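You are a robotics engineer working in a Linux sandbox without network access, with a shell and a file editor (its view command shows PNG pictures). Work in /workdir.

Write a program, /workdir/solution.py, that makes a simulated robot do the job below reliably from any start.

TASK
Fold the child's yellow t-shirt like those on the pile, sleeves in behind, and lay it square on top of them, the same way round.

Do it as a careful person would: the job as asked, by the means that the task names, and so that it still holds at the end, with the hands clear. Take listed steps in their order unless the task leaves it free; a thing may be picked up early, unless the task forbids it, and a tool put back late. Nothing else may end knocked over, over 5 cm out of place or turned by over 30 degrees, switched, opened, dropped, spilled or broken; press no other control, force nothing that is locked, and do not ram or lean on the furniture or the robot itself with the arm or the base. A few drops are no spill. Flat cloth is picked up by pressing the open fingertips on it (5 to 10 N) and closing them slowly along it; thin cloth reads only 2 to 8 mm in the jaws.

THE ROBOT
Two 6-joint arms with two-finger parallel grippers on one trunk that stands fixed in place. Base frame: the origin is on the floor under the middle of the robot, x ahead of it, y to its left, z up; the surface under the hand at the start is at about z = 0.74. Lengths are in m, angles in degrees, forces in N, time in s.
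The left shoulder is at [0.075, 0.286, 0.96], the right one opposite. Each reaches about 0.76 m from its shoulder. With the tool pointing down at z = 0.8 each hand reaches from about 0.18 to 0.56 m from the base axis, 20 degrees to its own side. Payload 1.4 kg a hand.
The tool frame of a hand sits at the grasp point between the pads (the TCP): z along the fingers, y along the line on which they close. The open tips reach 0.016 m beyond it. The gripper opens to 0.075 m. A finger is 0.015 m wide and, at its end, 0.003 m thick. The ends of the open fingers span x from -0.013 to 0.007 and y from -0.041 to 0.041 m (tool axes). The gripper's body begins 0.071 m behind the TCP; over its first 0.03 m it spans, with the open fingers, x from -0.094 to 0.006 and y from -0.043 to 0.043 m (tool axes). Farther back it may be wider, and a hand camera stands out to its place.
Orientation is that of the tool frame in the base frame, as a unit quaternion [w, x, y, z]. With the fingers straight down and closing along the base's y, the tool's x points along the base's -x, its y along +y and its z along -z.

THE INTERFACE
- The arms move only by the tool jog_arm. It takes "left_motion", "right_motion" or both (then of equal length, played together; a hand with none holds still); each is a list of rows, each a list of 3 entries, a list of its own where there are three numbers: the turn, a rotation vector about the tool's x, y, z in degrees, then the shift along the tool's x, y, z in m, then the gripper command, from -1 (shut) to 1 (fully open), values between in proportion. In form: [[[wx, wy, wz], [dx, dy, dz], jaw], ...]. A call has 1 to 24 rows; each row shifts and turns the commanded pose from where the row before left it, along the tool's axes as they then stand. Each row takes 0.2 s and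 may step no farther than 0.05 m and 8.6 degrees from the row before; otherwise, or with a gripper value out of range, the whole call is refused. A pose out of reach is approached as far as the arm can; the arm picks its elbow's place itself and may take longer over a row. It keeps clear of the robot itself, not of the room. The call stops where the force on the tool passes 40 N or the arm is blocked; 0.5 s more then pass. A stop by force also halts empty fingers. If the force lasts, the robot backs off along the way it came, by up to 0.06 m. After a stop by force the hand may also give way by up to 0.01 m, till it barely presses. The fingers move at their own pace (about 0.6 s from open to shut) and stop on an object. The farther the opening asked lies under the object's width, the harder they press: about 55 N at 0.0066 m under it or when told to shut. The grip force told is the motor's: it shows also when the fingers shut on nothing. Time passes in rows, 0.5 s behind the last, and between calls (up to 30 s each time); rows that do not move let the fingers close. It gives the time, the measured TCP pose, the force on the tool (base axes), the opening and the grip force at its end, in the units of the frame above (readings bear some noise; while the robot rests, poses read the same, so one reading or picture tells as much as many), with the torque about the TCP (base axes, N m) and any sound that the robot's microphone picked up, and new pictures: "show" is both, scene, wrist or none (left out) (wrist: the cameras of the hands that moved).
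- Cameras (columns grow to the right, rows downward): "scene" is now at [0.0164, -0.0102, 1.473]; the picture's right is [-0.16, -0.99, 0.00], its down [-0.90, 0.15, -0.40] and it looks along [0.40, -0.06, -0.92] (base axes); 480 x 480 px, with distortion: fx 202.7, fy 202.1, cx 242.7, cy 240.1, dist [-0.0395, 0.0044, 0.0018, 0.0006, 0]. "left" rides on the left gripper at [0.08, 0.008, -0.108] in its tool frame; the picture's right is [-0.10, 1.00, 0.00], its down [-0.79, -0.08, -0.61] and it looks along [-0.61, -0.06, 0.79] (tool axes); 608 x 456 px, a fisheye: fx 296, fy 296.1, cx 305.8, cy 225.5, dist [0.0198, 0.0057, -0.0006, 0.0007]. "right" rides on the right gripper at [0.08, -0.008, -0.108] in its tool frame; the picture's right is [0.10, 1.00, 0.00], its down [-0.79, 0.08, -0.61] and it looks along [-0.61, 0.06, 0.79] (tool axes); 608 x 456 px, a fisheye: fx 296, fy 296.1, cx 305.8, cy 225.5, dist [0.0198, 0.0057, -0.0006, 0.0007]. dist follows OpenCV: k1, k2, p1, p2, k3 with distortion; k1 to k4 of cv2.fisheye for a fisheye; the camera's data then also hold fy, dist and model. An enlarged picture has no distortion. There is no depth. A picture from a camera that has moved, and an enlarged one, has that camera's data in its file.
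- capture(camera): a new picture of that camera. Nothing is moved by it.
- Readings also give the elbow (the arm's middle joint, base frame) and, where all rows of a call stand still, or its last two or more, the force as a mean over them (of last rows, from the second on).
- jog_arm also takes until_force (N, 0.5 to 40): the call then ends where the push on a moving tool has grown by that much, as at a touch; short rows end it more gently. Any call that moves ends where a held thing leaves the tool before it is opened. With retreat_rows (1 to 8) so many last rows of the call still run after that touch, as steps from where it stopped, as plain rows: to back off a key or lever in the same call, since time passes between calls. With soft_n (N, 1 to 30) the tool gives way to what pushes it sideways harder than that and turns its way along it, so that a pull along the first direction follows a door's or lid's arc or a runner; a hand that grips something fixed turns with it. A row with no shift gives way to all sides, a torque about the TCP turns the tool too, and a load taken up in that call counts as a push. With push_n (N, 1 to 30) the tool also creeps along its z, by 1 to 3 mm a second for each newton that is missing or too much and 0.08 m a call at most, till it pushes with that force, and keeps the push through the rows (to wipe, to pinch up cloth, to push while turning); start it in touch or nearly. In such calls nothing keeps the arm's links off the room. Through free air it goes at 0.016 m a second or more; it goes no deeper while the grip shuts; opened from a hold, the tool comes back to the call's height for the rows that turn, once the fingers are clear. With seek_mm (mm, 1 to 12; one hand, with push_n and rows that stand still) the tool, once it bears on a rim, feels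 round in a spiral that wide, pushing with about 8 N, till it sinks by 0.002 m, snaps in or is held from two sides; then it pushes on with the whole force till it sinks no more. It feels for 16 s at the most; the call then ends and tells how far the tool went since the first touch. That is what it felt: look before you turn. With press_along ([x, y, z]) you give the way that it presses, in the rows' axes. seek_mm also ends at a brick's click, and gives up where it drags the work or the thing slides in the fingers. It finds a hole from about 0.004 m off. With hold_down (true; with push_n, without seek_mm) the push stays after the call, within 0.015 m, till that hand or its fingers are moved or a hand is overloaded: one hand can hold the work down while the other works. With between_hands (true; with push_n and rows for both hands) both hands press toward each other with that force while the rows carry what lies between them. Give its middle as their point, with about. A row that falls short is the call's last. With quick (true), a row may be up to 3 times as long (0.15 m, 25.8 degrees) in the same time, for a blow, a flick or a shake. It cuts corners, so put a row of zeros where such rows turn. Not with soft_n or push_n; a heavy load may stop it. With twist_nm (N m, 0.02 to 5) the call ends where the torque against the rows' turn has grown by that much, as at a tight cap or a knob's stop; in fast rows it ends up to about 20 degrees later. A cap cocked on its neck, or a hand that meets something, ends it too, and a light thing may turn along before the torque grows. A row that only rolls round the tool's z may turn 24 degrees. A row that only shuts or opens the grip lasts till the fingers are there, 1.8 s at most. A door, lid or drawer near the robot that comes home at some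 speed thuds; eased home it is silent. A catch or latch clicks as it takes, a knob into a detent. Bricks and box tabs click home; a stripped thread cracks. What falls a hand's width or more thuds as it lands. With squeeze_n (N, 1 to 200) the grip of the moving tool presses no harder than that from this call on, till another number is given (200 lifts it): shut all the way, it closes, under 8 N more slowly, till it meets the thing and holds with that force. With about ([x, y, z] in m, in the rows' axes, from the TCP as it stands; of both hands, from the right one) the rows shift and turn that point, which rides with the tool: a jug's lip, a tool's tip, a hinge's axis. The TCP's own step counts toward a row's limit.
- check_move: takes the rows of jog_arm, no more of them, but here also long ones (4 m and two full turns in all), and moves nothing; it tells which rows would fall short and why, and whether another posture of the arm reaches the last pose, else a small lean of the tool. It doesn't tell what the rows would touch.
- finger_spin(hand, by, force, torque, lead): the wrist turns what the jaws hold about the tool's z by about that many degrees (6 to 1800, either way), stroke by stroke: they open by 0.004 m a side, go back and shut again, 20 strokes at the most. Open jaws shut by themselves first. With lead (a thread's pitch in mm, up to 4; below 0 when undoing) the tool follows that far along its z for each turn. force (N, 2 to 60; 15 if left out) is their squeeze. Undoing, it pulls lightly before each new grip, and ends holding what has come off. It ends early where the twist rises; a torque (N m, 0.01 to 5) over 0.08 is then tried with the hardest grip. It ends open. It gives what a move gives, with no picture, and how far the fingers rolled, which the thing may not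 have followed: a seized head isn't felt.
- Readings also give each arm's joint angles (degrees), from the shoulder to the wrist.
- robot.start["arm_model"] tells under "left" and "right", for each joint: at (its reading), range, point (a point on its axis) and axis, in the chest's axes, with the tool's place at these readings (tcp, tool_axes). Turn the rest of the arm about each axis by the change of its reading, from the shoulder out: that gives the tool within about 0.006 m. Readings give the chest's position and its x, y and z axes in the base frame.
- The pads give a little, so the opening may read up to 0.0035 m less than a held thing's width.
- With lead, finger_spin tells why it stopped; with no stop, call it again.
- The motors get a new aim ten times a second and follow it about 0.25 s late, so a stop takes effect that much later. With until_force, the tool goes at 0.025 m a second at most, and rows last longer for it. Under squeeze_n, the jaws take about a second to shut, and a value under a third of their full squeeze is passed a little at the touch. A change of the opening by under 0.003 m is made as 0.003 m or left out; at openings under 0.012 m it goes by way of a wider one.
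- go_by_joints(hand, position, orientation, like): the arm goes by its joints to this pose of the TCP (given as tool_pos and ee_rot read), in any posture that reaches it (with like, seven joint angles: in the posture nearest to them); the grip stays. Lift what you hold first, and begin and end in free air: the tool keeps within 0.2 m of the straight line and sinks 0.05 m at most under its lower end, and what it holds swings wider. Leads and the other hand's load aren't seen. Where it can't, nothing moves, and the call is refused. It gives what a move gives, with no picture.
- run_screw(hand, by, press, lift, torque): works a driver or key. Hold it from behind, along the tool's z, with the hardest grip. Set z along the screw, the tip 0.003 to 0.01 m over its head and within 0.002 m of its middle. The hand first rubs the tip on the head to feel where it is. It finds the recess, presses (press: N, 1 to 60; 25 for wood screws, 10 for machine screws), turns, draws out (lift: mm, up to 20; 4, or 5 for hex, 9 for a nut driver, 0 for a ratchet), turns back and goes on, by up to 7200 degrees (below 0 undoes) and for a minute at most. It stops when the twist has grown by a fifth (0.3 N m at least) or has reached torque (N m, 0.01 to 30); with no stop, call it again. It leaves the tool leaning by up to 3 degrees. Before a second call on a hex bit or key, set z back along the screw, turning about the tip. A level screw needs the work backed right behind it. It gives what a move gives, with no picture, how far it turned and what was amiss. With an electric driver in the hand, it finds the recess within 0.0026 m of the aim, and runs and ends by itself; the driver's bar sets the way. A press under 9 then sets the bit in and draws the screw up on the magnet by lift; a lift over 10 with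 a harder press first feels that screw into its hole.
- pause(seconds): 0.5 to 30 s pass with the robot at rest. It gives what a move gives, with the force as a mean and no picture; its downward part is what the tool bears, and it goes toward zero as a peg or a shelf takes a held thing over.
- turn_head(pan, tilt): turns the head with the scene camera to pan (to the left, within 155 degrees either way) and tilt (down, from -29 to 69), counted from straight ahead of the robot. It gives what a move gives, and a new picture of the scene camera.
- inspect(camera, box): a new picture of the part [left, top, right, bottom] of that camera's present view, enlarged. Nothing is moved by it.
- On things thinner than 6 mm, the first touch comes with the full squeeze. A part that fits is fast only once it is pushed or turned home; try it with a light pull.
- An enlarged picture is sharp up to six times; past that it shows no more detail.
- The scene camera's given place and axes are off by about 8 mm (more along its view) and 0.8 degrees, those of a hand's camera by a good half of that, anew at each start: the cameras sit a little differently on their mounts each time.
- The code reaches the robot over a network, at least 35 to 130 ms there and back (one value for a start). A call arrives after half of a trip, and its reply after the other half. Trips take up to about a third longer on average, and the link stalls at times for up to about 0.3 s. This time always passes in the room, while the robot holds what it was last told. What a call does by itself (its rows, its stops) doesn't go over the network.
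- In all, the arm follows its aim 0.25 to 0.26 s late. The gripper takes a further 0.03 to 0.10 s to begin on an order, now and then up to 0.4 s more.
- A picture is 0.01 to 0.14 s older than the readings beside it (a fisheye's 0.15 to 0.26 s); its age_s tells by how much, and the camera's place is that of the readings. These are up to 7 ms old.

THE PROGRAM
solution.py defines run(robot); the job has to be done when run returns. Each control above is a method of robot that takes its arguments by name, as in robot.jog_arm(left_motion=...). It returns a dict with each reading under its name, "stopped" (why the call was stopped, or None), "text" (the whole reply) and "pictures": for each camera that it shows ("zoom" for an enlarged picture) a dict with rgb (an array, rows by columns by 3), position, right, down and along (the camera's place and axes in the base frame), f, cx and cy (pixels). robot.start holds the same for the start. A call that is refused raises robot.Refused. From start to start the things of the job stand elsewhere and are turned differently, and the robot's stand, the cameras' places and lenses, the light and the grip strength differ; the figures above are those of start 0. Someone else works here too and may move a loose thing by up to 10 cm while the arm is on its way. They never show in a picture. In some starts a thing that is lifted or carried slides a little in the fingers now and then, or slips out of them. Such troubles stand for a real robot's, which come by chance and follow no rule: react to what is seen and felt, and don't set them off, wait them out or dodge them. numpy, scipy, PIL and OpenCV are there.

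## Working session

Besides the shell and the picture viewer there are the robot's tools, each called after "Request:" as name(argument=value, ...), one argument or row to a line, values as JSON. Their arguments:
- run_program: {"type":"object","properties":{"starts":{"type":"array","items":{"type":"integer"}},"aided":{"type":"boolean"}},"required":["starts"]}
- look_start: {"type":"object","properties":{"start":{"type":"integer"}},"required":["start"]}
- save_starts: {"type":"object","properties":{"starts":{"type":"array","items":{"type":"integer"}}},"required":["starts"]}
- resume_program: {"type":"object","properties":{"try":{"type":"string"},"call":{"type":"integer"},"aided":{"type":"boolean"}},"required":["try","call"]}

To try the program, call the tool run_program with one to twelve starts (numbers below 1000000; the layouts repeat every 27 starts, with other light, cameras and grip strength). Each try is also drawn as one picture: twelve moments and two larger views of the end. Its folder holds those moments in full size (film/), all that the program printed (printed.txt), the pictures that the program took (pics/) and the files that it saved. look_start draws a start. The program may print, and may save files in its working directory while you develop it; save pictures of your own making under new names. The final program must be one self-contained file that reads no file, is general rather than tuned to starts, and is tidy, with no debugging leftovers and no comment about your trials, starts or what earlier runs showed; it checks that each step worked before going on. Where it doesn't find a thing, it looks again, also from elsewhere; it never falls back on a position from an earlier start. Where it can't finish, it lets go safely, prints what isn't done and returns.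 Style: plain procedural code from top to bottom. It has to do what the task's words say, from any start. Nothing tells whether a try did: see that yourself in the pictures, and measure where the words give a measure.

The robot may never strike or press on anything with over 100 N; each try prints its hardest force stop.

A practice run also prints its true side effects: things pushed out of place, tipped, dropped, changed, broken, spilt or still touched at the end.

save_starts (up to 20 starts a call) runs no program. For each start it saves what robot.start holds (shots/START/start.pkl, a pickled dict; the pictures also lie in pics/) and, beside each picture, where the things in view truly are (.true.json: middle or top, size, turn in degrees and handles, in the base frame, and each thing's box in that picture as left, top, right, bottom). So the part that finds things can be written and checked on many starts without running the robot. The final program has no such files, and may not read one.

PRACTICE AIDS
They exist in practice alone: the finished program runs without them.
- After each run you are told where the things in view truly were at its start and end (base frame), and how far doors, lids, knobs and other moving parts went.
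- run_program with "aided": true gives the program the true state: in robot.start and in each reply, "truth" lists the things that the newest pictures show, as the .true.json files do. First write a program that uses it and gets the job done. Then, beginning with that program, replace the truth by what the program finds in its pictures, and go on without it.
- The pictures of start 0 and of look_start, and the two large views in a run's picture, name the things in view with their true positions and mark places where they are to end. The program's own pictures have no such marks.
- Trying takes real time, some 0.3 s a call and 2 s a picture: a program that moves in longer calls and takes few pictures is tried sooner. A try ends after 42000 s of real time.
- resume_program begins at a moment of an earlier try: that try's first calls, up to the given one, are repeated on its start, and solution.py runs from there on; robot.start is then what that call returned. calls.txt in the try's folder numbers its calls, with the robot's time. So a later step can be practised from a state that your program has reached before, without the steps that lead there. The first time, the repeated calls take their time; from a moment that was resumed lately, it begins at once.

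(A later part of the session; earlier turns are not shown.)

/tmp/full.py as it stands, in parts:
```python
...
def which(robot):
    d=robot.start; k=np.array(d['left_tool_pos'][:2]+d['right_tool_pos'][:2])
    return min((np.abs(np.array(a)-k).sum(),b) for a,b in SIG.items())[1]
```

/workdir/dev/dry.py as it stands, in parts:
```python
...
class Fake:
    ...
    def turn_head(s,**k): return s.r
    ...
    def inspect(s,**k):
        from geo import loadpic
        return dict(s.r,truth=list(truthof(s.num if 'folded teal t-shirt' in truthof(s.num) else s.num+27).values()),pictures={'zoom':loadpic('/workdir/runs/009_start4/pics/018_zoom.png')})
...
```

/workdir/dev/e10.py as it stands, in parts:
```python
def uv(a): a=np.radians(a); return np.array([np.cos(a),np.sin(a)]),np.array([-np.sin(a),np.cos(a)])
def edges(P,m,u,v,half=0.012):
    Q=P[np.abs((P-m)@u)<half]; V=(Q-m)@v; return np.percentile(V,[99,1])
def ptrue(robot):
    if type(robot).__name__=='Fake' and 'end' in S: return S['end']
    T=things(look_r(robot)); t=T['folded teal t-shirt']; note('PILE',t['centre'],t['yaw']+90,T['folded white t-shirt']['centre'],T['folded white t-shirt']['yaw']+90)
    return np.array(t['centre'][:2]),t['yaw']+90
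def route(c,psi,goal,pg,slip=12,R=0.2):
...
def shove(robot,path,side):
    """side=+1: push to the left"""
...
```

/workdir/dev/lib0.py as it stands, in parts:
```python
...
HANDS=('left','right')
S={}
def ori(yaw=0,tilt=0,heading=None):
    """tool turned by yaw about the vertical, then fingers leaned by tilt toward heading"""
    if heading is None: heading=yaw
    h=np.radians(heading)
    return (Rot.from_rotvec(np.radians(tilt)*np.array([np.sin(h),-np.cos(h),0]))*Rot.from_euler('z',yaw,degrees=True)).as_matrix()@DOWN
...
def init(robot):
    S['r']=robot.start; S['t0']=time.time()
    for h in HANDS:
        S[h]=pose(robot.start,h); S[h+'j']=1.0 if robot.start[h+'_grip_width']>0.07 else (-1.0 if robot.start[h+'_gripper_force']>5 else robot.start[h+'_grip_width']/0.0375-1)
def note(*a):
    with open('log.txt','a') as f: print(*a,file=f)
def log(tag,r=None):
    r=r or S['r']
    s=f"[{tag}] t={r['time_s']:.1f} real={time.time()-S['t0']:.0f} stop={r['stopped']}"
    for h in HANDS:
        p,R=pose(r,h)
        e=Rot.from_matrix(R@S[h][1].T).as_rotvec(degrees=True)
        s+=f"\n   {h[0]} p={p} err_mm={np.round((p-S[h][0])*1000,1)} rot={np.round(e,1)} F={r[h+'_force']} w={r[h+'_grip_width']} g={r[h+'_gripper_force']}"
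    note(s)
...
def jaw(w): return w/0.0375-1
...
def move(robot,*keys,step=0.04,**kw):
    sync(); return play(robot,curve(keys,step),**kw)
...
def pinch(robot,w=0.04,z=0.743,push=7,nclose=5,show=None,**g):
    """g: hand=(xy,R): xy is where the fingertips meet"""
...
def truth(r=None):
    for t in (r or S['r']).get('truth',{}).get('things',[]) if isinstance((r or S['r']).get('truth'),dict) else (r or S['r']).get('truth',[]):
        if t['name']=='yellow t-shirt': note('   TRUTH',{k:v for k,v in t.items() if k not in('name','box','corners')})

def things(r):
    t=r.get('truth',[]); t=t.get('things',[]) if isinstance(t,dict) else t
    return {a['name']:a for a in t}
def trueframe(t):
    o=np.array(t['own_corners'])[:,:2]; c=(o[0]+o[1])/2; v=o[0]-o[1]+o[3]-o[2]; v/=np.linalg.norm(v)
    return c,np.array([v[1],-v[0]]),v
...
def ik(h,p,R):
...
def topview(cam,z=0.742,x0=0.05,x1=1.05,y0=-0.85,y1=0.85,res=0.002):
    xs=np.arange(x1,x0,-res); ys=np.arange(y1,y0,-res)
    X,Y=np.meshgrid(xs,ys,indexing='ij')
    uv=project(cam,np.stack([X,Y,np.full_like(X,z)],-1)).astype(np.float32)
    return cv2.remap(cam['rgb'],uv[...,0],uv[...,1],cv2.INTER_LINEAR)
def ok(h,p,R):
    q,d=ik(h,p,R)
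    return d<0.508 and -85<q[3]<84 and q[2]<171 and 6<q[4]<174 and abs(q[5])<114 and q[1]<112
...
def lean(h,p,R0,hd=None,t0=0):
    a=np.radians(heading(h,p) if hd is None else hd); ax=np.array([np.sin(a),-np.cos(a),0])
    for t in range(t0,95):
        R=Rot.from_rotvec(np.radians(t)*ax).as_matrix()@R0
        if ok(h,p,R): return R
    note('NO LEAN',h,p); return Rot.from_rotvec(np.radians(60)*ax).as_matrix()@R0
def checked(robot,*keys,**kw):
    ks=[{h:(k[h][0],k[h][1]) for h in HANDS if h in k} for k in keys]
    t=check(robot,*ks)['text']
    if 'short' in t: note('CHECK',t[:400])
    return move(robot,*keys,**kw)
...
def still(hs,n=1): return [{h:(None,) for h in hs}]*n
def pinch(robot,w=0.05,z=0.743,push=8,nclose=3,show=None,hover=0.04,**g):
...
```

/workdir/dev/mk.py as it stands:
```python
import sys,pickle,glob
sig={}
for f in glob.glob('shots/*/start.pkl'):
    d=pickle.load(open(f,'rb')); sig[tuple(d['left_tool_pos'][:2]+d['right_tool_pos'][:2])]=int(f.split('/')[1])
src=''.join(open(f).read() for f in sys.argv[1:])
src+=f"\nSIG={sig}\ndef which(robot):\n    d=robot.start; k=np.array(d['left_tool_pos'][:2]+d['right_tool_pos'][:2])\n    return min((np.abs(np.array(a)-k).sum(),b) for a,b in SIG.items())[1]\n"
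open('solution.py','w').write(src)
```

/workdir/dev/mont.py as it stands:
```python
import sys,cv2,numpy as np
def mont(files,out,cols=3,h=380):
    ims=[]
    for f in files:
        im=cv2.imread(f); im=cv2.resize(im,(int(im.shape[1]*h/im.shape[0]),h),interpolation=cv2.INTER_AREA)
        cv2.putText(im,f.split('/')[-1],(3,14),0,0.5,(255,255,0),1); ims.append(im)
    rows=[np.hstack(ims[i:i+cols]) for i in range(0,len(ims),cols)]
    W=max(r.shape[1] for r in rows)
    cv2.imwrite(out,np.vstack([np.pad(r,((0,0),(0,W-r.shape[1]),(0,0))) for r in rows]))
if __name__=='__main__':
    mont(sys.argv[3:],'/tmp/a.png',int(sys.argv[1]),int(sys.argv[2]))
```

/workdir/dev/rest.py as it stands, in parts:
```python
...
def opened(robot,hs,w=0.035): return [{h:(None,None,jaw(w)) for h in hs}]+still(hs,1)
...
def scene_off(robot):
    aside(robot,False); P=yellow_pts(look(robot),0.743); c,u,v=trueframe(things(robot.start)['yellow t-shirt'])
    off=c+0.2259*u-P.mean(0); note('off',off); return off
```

View /tmp/a.png

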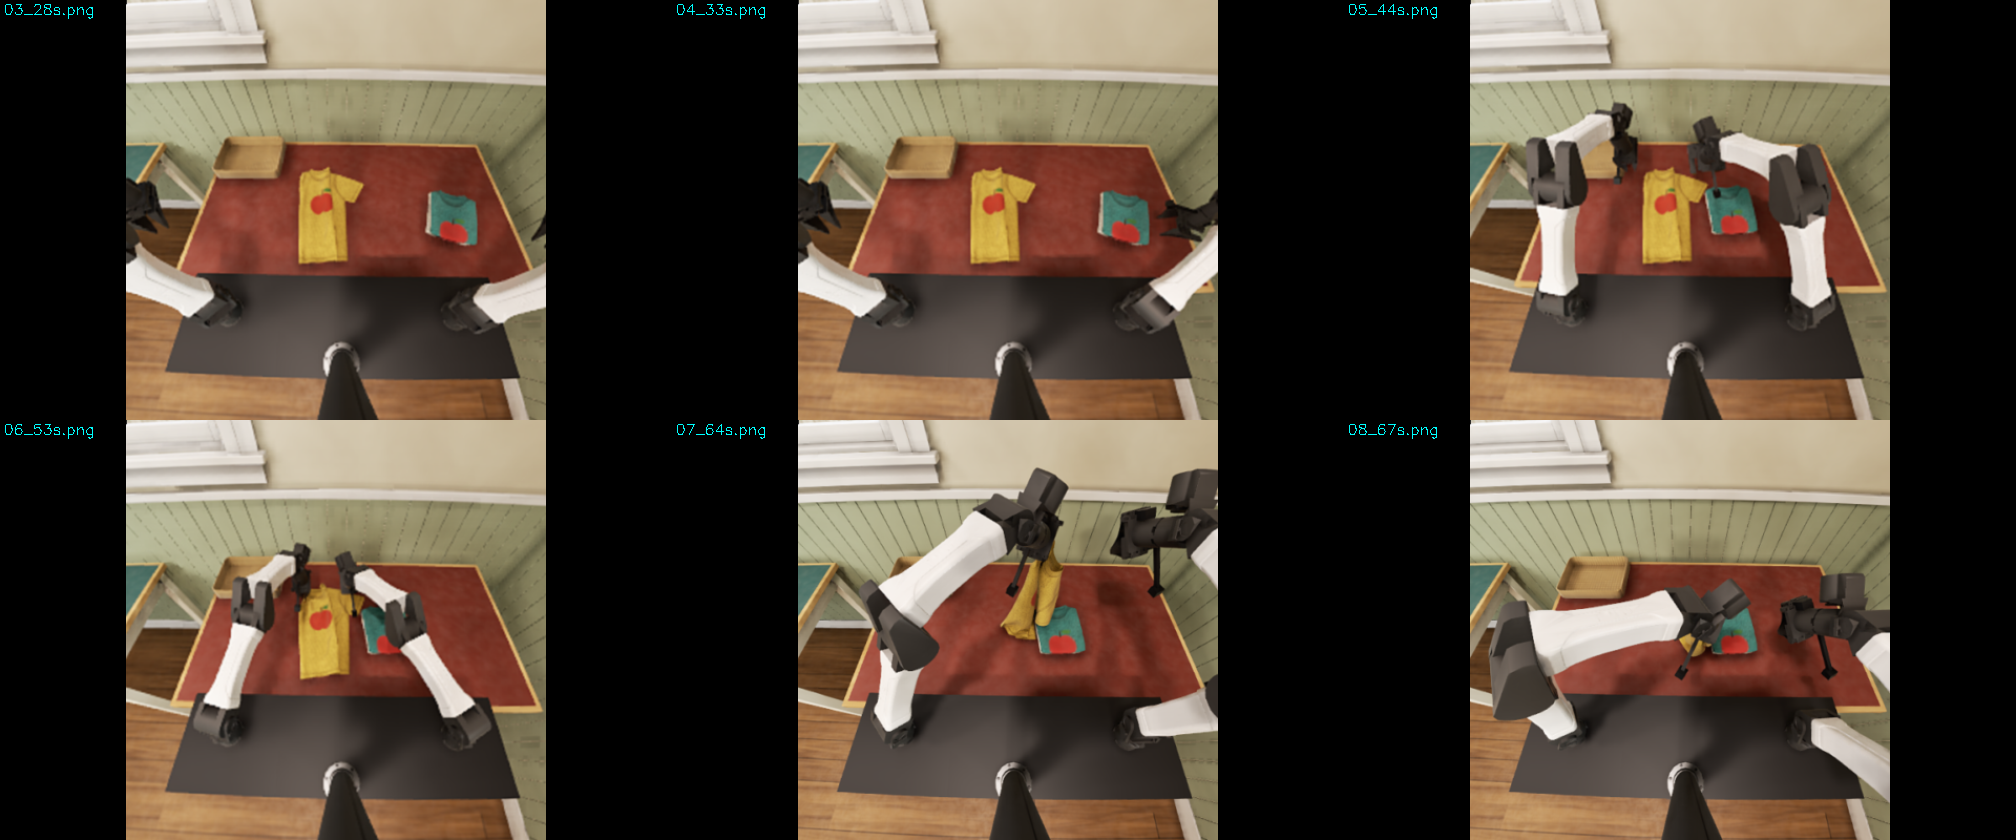

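```bash
cd /workdir; python3 dev/mont.py 3 456 runs/016_start4/pics/000_left.png runs/016_start4/pics/036_left.png runs/016_start4/pics/041_left.png runs/016_start4/pics/045_right.png runs/016_start4/pics/047_right.png runs/016_start4/pics/036_right.png
```

```text
(no output)
```

View /tmp/a.png

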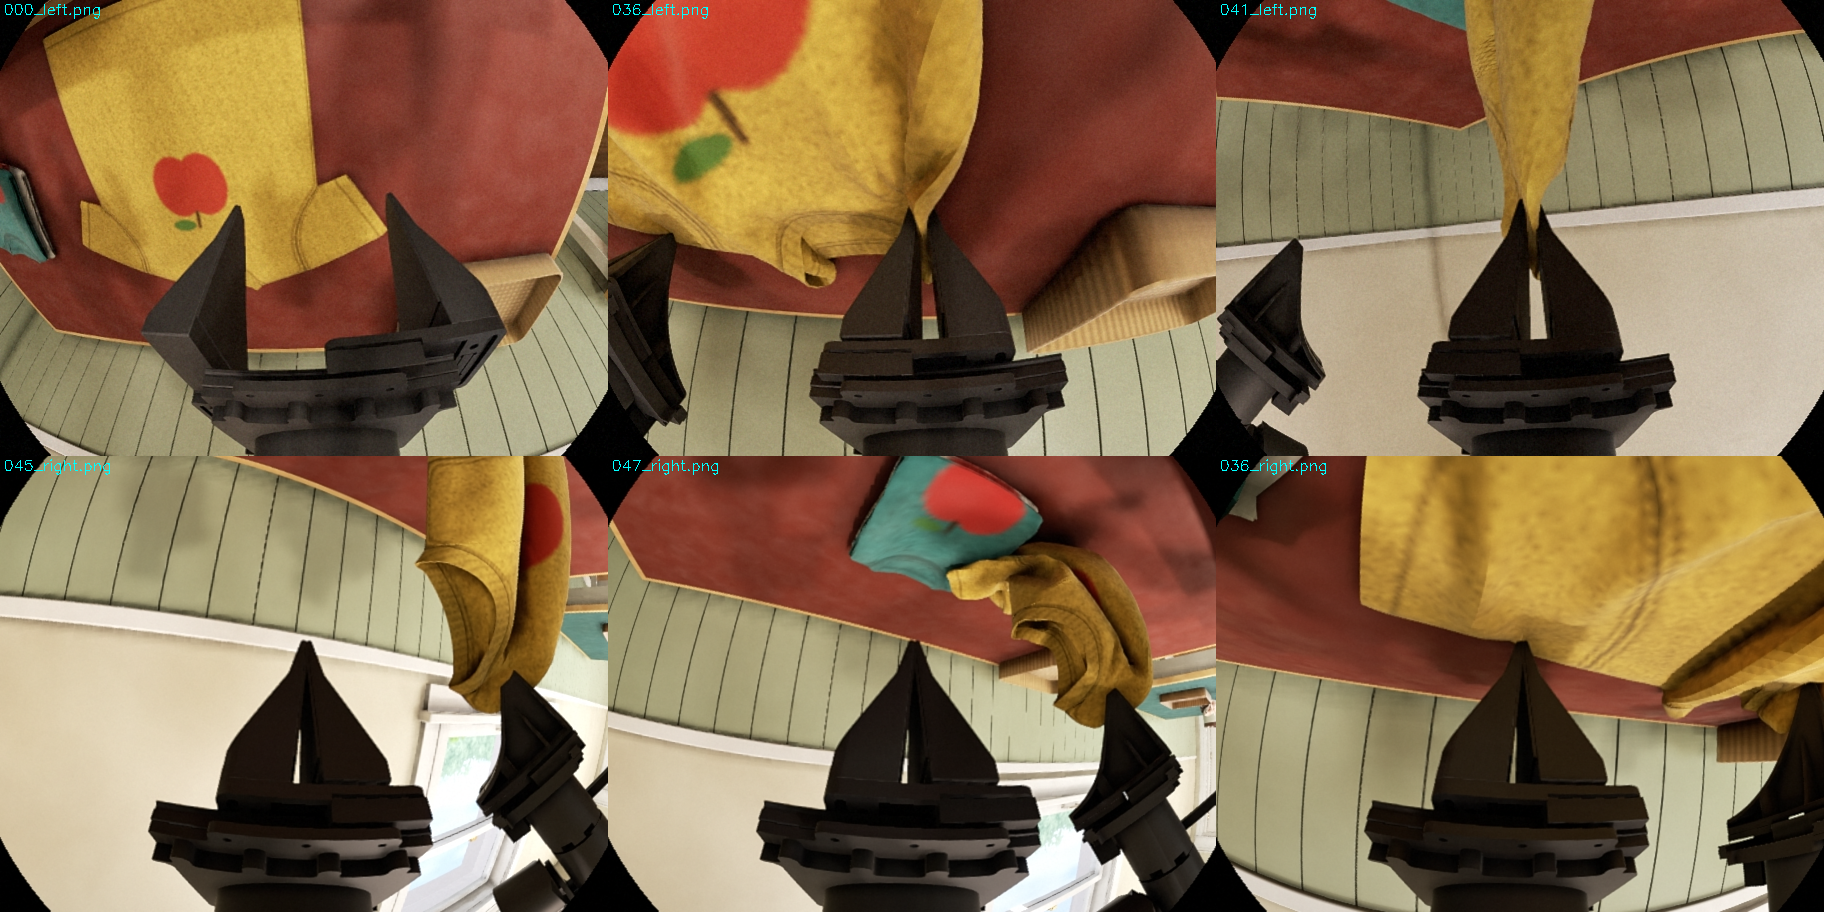

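```bash
cd /workdir; cat > /tmp/t.py <<'E'
import sys; sys.path.insert(0,'dev')
from lib0 import *
# slope of the hand's outline toward direction nrm (positive = overhangs the tip)
V=np.array([[0.006,0.030,-0.06],[0.006,-0.030,-0.06],[-0.075,0.03,-0.065],[-0.075,-0.03,-0.065]])
tip=np.array([[x,y,0.016] for x in(-0.013,0.007) for y in(-.003,.003)])
def over(R,n):
    a=(V@R.T); t=tip@R.T; i=np.argmax(t@n)
    return np.degrees(np.arctan2((a-t[i])@n,(a-t[i])[:,2])).max()
for h,p,nd in [('right',(0.49,-0.135),180),('right',(0.49,-0.18),180),('right',(0.53,-0.18),180),('right',(0.4,-0.3),90),('left',(0.295,-0.135),0),('left',(0.295,-0.18),0),('left',(0.4,-0.1),-90),('left',(0.36,-0.12),-45)]:
    n=np.array([np.cos(np.radians(nd)),np.sin(np.radians(nd)),0]); res=[]
    for yaw in range(-180,180,15):
        best=None
        for tilt in range(0,55,5):
            for hd in range(-180,180,15):
                R=ori(yaw,tilt,hd); P=np.array([*p,0.75])-R@[0,0,0.016]
                if ok(h,P,R) and over(R,n)<-6 and (P+R@[0.1,0,-0.108])[2]>0.8:
                    d=ik(h,P,R)[1]
                    if best is None: best=(yaw,tilt,hd,round(d,3))
            if best: break
        if best: res.append(best)
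    print(h,p,nd,[tuple(map(float,r)) for r in res])
E
python3 /tmp/t.py
```

```text
right (0.49, -0.135) 180 [(-15.0, 40.0, 105.0, 0.494), (0.0, 10.0, 135.0, 0.504), (15.0, 40.0, 105.0, 0.495)]
right (0.49, -0.18) 180 [(-15.0, 15.0, 135.0, 0.503), (0.0, 10.0, 135.0, 0.494), (15.0, 15.0, 135.0, 0.507)]
right (0.53, -0.18) 180 []
right (0.4, -0.3) 90 [(-150.0, 50.0, 90.0, 0.357), (-135.0, 30.0, 75.0, 0.294), (-120.0, 20.0, 60.0, 0.277), (-105.0, 15.0, 45.0, 0.277), (-90.0, 10.0, 45.0, 0.3), (-75.0, 15.0, 45.0, 0.299), (-60.0, 20.0, 60.0, 0.318), (-45.0, 20.0, 90.0, 0.369), (-30.0, 25.0, 75.0, 0.352), (-15.0, 25.0, 90.0, 0.381), (0.0, 30.0, 60.0, 0.316), (15.0, 35.0, 75.0, 0.347), (30.0, 40.0, 90.0, 0.387)]
left (0.295, -0.135) 0 [(-180.0, 10.0, -45.0, 0.416), (-165.0, 15.0, -45.0, 0.407), (-150.0, 20.0, -30.0, 0.411), (-135.0, 20.0, 0.0, 0.46), (-120.0, 25.0, -15.0, 0.437), (-105.0, 25.0, 0.0, 0.47), (-90.0, 30.0, -30.0, 0.41), (-75.0, 35.0, -15.0, 0.426), (-60.0, 40.0, 0.0, 0.456), (165.0, 40.0, 30.0, 0.488)]
left (0.295, -0.18) 0 [(-180.0, 10.0, -45.0, 0.458), (-165.0, 15.0, -45.0, 0.449), (-150.0, 20.0, -30.0, 0.455), (-135.0, 20.0, 0.0, 0.504), (-120.0, 25.0, -15.0, 0.481), (-105.0, 30.0, -30.0, 0.449), (-90.0, 30.0, -30.0, 0.453), (-75.0, 35.0, -15.0, 0.47), (-60.0, 40.0, 0.0, 0.5), (165.0, 40.0, 15.0, 0.49)]
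left (0.4, -0.1) -90 [(-165.0, 35.0, -90.0, 0.373), (-150.0, 40.0, -90.0, 0.368), (-30.0, 40.0, -90.0, 0.428), (-15.0, 35.0, -90.0, 0.44), (0.0, 30.0, -105.0, 0.478), (15.0, 25.0, -90.0, 0.454), (30.0, 25.0, -105.0, 0.469), (45.0, 20.0, -90.0, 0.446), (60.0, 20.0, -120.0, 0.476), (75.0, 20.0, -135.0, 0.488)]
left (0.36, -0.12) -45 [(-180.0, 45.0, 15.0, 0.451), (-165.0, 25.0, -60.0, 0.376), (-150.0, 25.0, -45.0, 0.391), (-135.0, 30.0, -75.0, 0.381), (-120.0, 35.0, -60.0, 0.365), (-105.0, 40.0, -45.0, 0.361), (15.0, 40.0, -45.0, 0.344), (30.0, 35.0, -45.0, 0.354), (45.0, 30.0, -75.0, 0.38), (60.0, 25.0, -45.0, 0.373)]
```

```bash
cd /workdir; sed -n '1,/^def grab/p' dev/e10.py | head -n -1 > dev/pile0.py
cat > dev/e11.py <<'E'
def rect(P,ref=0):
    (cx,cy),(a,b),t=cv2.minAreaRect((P*1000).astype(np.float32)); t=(t-ref+45)%90-45+ref
    u,v=uv(t); U,V=P@u,P@v; u0,u1=np.percentile(U,[0.1,99.9]); v0,v1=np.percentile(V,[2,98])
    return u*(u0+u1)/2+v*(v0+v1)/2,t,u,v,u1-u0,(v1-v0)/0.96
def yellow_pts(pic,z=0.748):
    res=0.002; x1,y1=0.75,0.6
    f=cv2.GaussianBlur(topview(pic,z,0.1,x1,-0.75,y1,res),(0,0),0.8).astype(float)+3; R,G,B=f[...,0],f[...,1],f[...,2]
    m=((G>0.64*R)&(B<0.56*G)&(G>30)&(G<1.6*R)).astype(np.uint8)
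    m=cv2.morphologyEx(m,cv2.MORPH_OPEN,np.ones((9,9)))
    cs,_=cv2.findContours(m,cv2.RETR_EXTERNAL,cv2.CHAIN_APPROX_NONE); k=max(cs,key=cv2.contourArea)
    m=np.zeros_like(m); cv2.drawContours(m,[k],0,1,-1); ij=np.argwhere(m)
    return np.c_[x1-ij[:,0]*res,y1-ij[:,1]*res]
def aside(robot,look=False):
    move(robot,dict(left=([0.14,0.60,1.0],ori(70)),right=([0.22,-0.52,0.98],ori(-40))),step=0.048)
def look(robot): return robot.inspect(camera='scene',box=[80,110,360,390])['pictures']['zoom']
def xstrip(robot,th=85,un=0.035,uf=0.39,hrev=0.19,extra=0.02,back=0.205,ratio=1.15,more=0.017,hy=0.035):
    c,u,v=trueframe(things(robot.start)['yellow t-shirt']); t=np.degrees(np.arctan2(u[1],u[0]))
    pn=c+un*u+0.095*v; pf=c+uf*u+0.095*v; N,F='right','left'
    RN=lean(N,[*pn,0.76],ori(t),t); RF=lean(F,[*pf,0.76],ori(t),t,33)
    move(robot,{F:([0.5,0.25,0.9],RF),N:([0.27,-0.12,0.88],ori(0))},step=0.048)
    pinch(robot,**{N:(pn,RN),F:(pf,RF)})
    a=np.array(S['r'][N+'_tool_pos'])[:2]; L=uf-un+0.004
    d,n=uv(th); P0=np.array([max(0.375,c[0]+0.075),hy])+un*d+0.095*n
    def k(p,ang,h,m=0,tf=20):
        d,n=uv(ang); q=p+d*L-m*n; A,B=[*p,0.742+h],[*q,0.742+h+m]
        return {N:(A,lean(N,A,ori(ang))),F:(B,lean(F,B,ori(ang,tf)))}
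    def kk(y,h,m=0): return k(P0+n*y,th,h,m)
    x=max(a[0],0.25)
    checked(robot,k(a-0.05*v,t,0.09,0,33),k(np.array([x,a[1]*0.5-0.06]),t+5,0.2,0,33),k(np.array([0.26,-0.08]),20,0.31,0,33),k(np.array([0.27,-0.10]),45,0.36,0,30),k(np.array([0.30,-0.04]),70,0.37,0,25),kk(-back+ratio*(0.37-hrev),0.37,more*0.5),step=0.035,show='scene'); log('top')
    checked(robot,*[kk(-back+ratio*(h-hrev),h,more) for h in np.linspace(0.37,hrev,4)[1:]],step=0.033); log('reverse')
    hs=np.linspace(hrev,0.035,4)[1:]
    checked(robot,*[kk(-back+(back-extra)*(hrev-h)/(hrev-0.035),h,more*(h-0.035)/(hrev-0.035)) for h in hs],kk(0,0.028),step=0.03); log('laid')
    move(robot,{h:(None,None,jaw(0.03)) for h in HANDS},*still(HANDS,1),kk(0.02,0.045),kk(0.025,0.12)); log('released')
    move(robot,{F:([0.25,0.5,0.97],ori(75)),N:([0.3,-0.15,0.95],ori(30))},step=0.048)
    aside(robot)
def tips(c,ax,half,z):
    """both shut hands, their points at half from c along the axis ax (0: the left hand is at +y)"""
    k={}; v=uv(ax)[1]
    for h,s in zip(HANDS,(1,-1)):
        p=np.array([*(c+s*half*v),z]); R0=ori(ax,32,ax-90*s)
        R=lean(h,p-R0@[0,0,0.016],R0,ax); k[h]=(p-R@[-0.003,0,0.016],R,-1)
    return k
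def carry(robot,c,psi,c1,psi1,between=False,bite=0.01):
    q=90 if psi+psi1>100 else 0; half=(0.1145 if q else 0.0945)+0.003; a,b=psi-q,psi1-q
    checked(robot,tips(c,a,half+0.05,0.87),step=0.048)
    checked(robot,tips(c,a,half+0.02,0.80),tips(c,a,half+0.02,0.756),step=0.04); log('beside')
    n=int(max(abs(b-a)/10,np.linalg.norm(c1-c)/0.04))+1
    if between:
        move(robot,tips(c,a,half-0.003,0.753)); log('clamped')
        checked(robot,*[tips(c+(c1-c)*s,a+(b-a)*s,half-0.003,0.753) for s in np.arange(1,n+1)/n],step=0.025,push_n=6,between_hands=True)
    else:
        checked(robot,*[tips(c+(c1-c)*s,a+(b-a)*s,half-bite,0.753) for s in np.arange(0,n+1)/n],step=0.025)
    log('carried'); note('planned',c1,psi1)
    move(robot,tips(c1,b,half+0.018,0.757),tips(c1,b,half+0.03,0.87)); S['end']=(c1,psi1)
def clow(robot,off,prof,gap=0.04,inside=0.008,w=0.05,between=False,top=0.229,hend=0.068):
    P=yellow_pts(look(robot))+off
    if type(robot).__name__=='Fake': P=np.array([S['hem']+a*uv(85)[0]+b*uv(85)[1] for a in np.arange(0,0.452,0.004) for b in np.arange(-0.094,0.095,0.004)])
    cs,t,u,v,L,W=rect(P,85); note('strip',cs,t,L,W)
    goal=cs-u*(L/2+gap+0.1145)
    c,psi=ptrue(robot)
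    if c[1]<-0.24:
        path=route(c,psi,np.array([0.39,-0.2]),40); shove(robot,path,1); aside(robot); c,psi=ptrue(robot)
    if psi<40:
        carry(robot,c,psi,np.array([0.37,min(goal[1],-0.15)]),52,between); aside(robot); c,psi=ptrue(robot)
    carry(robot,c,psi,goal,t,between); aside(robot); c,psi=ptrue(robot)
    if abs((c-goal)@v)>0.008 or abs(psi-t)>4:
        carry(robot,c,psi,goal,t,between); aside(robot); c,psi=ptrue(robot)
    look(robot)
    m=cs+u*(L/2-top); a,b=edges(P,m,u,v); A,B=m+(a-inside)*v,m+(b+inside)*v; m=(A+B)/2
    RR=lean('right',[*A,0.76],ori(t),t,30); RL=lean('left',[*B,0.76],ori(t-180),t-180,20)
    move(robot,dict(left=([0.4,0.42,0.95],ori(-20,10)),right=([0.33,-0.1,0.93],ori(40,15))),dict(left=([*(B+0.04*u),0.86],RL),right=([*(A-0.04*u),0.86],RR)),step=0.048)
    pinch(robot,w=w,z=0.745,left=(B,RL),right=(A,RR),show='wrist')
    g=np.linalg.norm(np.subtract(S['r']['left_tool_pos'],S['r']['right_tool_pos'])[:2])/2+0.004
    e=c-0.11*uv(psi)[0]; D=np.linalg.norm(e-m)
    def k(s,h,gg=0):
        p=m+(e-m)*s/D; an=t+(psi-t)*min(s/D,1); n=uv(an)[1]; A,B=[*(p+(g+gg)*n),0.742+h],[*(p-(g+gg)*n),0.742+h]
        return dict(right=(A,lean('right',A,ori(an),an,int(30-15*min(s/D,1)))),left=(B,lean('left',B,ori(an-180),an-180,20)))
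    keys=[k(s if s>0 else D+s,h) for s,h in prof]
    checked(robot,*keys[:3],step=0.025,show='both'); log('half'); truth()
    checked(robot,*keys[3:],k(D,hend),step=0.025,show='both'); log('laid'); truth()
    move(robot,*opened(robot,HANDS,0.03),k(D,hend+0.012,0.015),k(D,0.15,0.03)); log('released')
    move(robot,dict(left=([0.4,0.2,0.98],ori(-30,10)),right=([0.28,-0.4,0.97],ori(20))),step=0.048); aside(robot)
def run(robot):
    init(robot); n=which(robot)
    robot.turn_head(pan=0,tilt=60); off=scene_off(robot)
    S['hem']=np.array([max(0.375,trueframe(things(robot.start)['yellow t-shirt'])[0][0]+0.075),0.035])
    def flat(h): return [(h*0.6,h*0.8),(h*1.1,h),(0.26,h),(-0.10,h),(-0.03,max(0.08,h*0.7))]
    V={0:dict(prof=flat(0.085)),1:dict(prof=flat(0.11),between=True),4:dict(prof=flat(0.14)),
       5:dict(prof=[(0.08,0.09),(0.15,0.15),(0.24,0.19),(-0.13,0.16),(-0.03,0.085)],gap=0.03,between=True),
       6:dict(prof=[(0.05,0.06),(0.1,0.08),(0.24,0.10),(-0.12,0.15),(-0.03,0.09)]),
       8:dict(prof=flat(0.11),inside=0.018,w=0.065),9:dict(prof=flat(0.11),inside=0.0,between=True),12:dict(prof=flat(0.11),inside=0.03),
       14:dict(prof=flat(0.14),inside=0.018,w=0.06,between=True),21:dict(prof=flat(0.085),inside=0.018,w=0.06),24:dict(prof=flat(0.11),gap=0.06),3:dict(prof=flat(0.11))}
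    xstrip(robot); clow(robot,off,**V[n])
    r=robot.inspect(camera='scene',box=[200,170,360,330]); truth(r); ptrue(robot)
    note('real',time.time()-S['t0'],S['r']['time_s'])
E
python3 dev/mk.py dev/lib0.py dev/rest.py dev/pile0.py dev/e11.py; python3 dev/dry.py 0 1 3 4 5 6 8 9 12 14 21 24
```

```text
0 time 88.6 []
1 time 88.6 []
3 time 88.0 []
4 time 88.6 []
5 time 87.8 []
6 time 88.4 []
8 time 88.0 []
9 time 88.4 []
12 time 89.6 []
14 time 88.2 []
21 time 87.6 []
24 time 89.0 []
```

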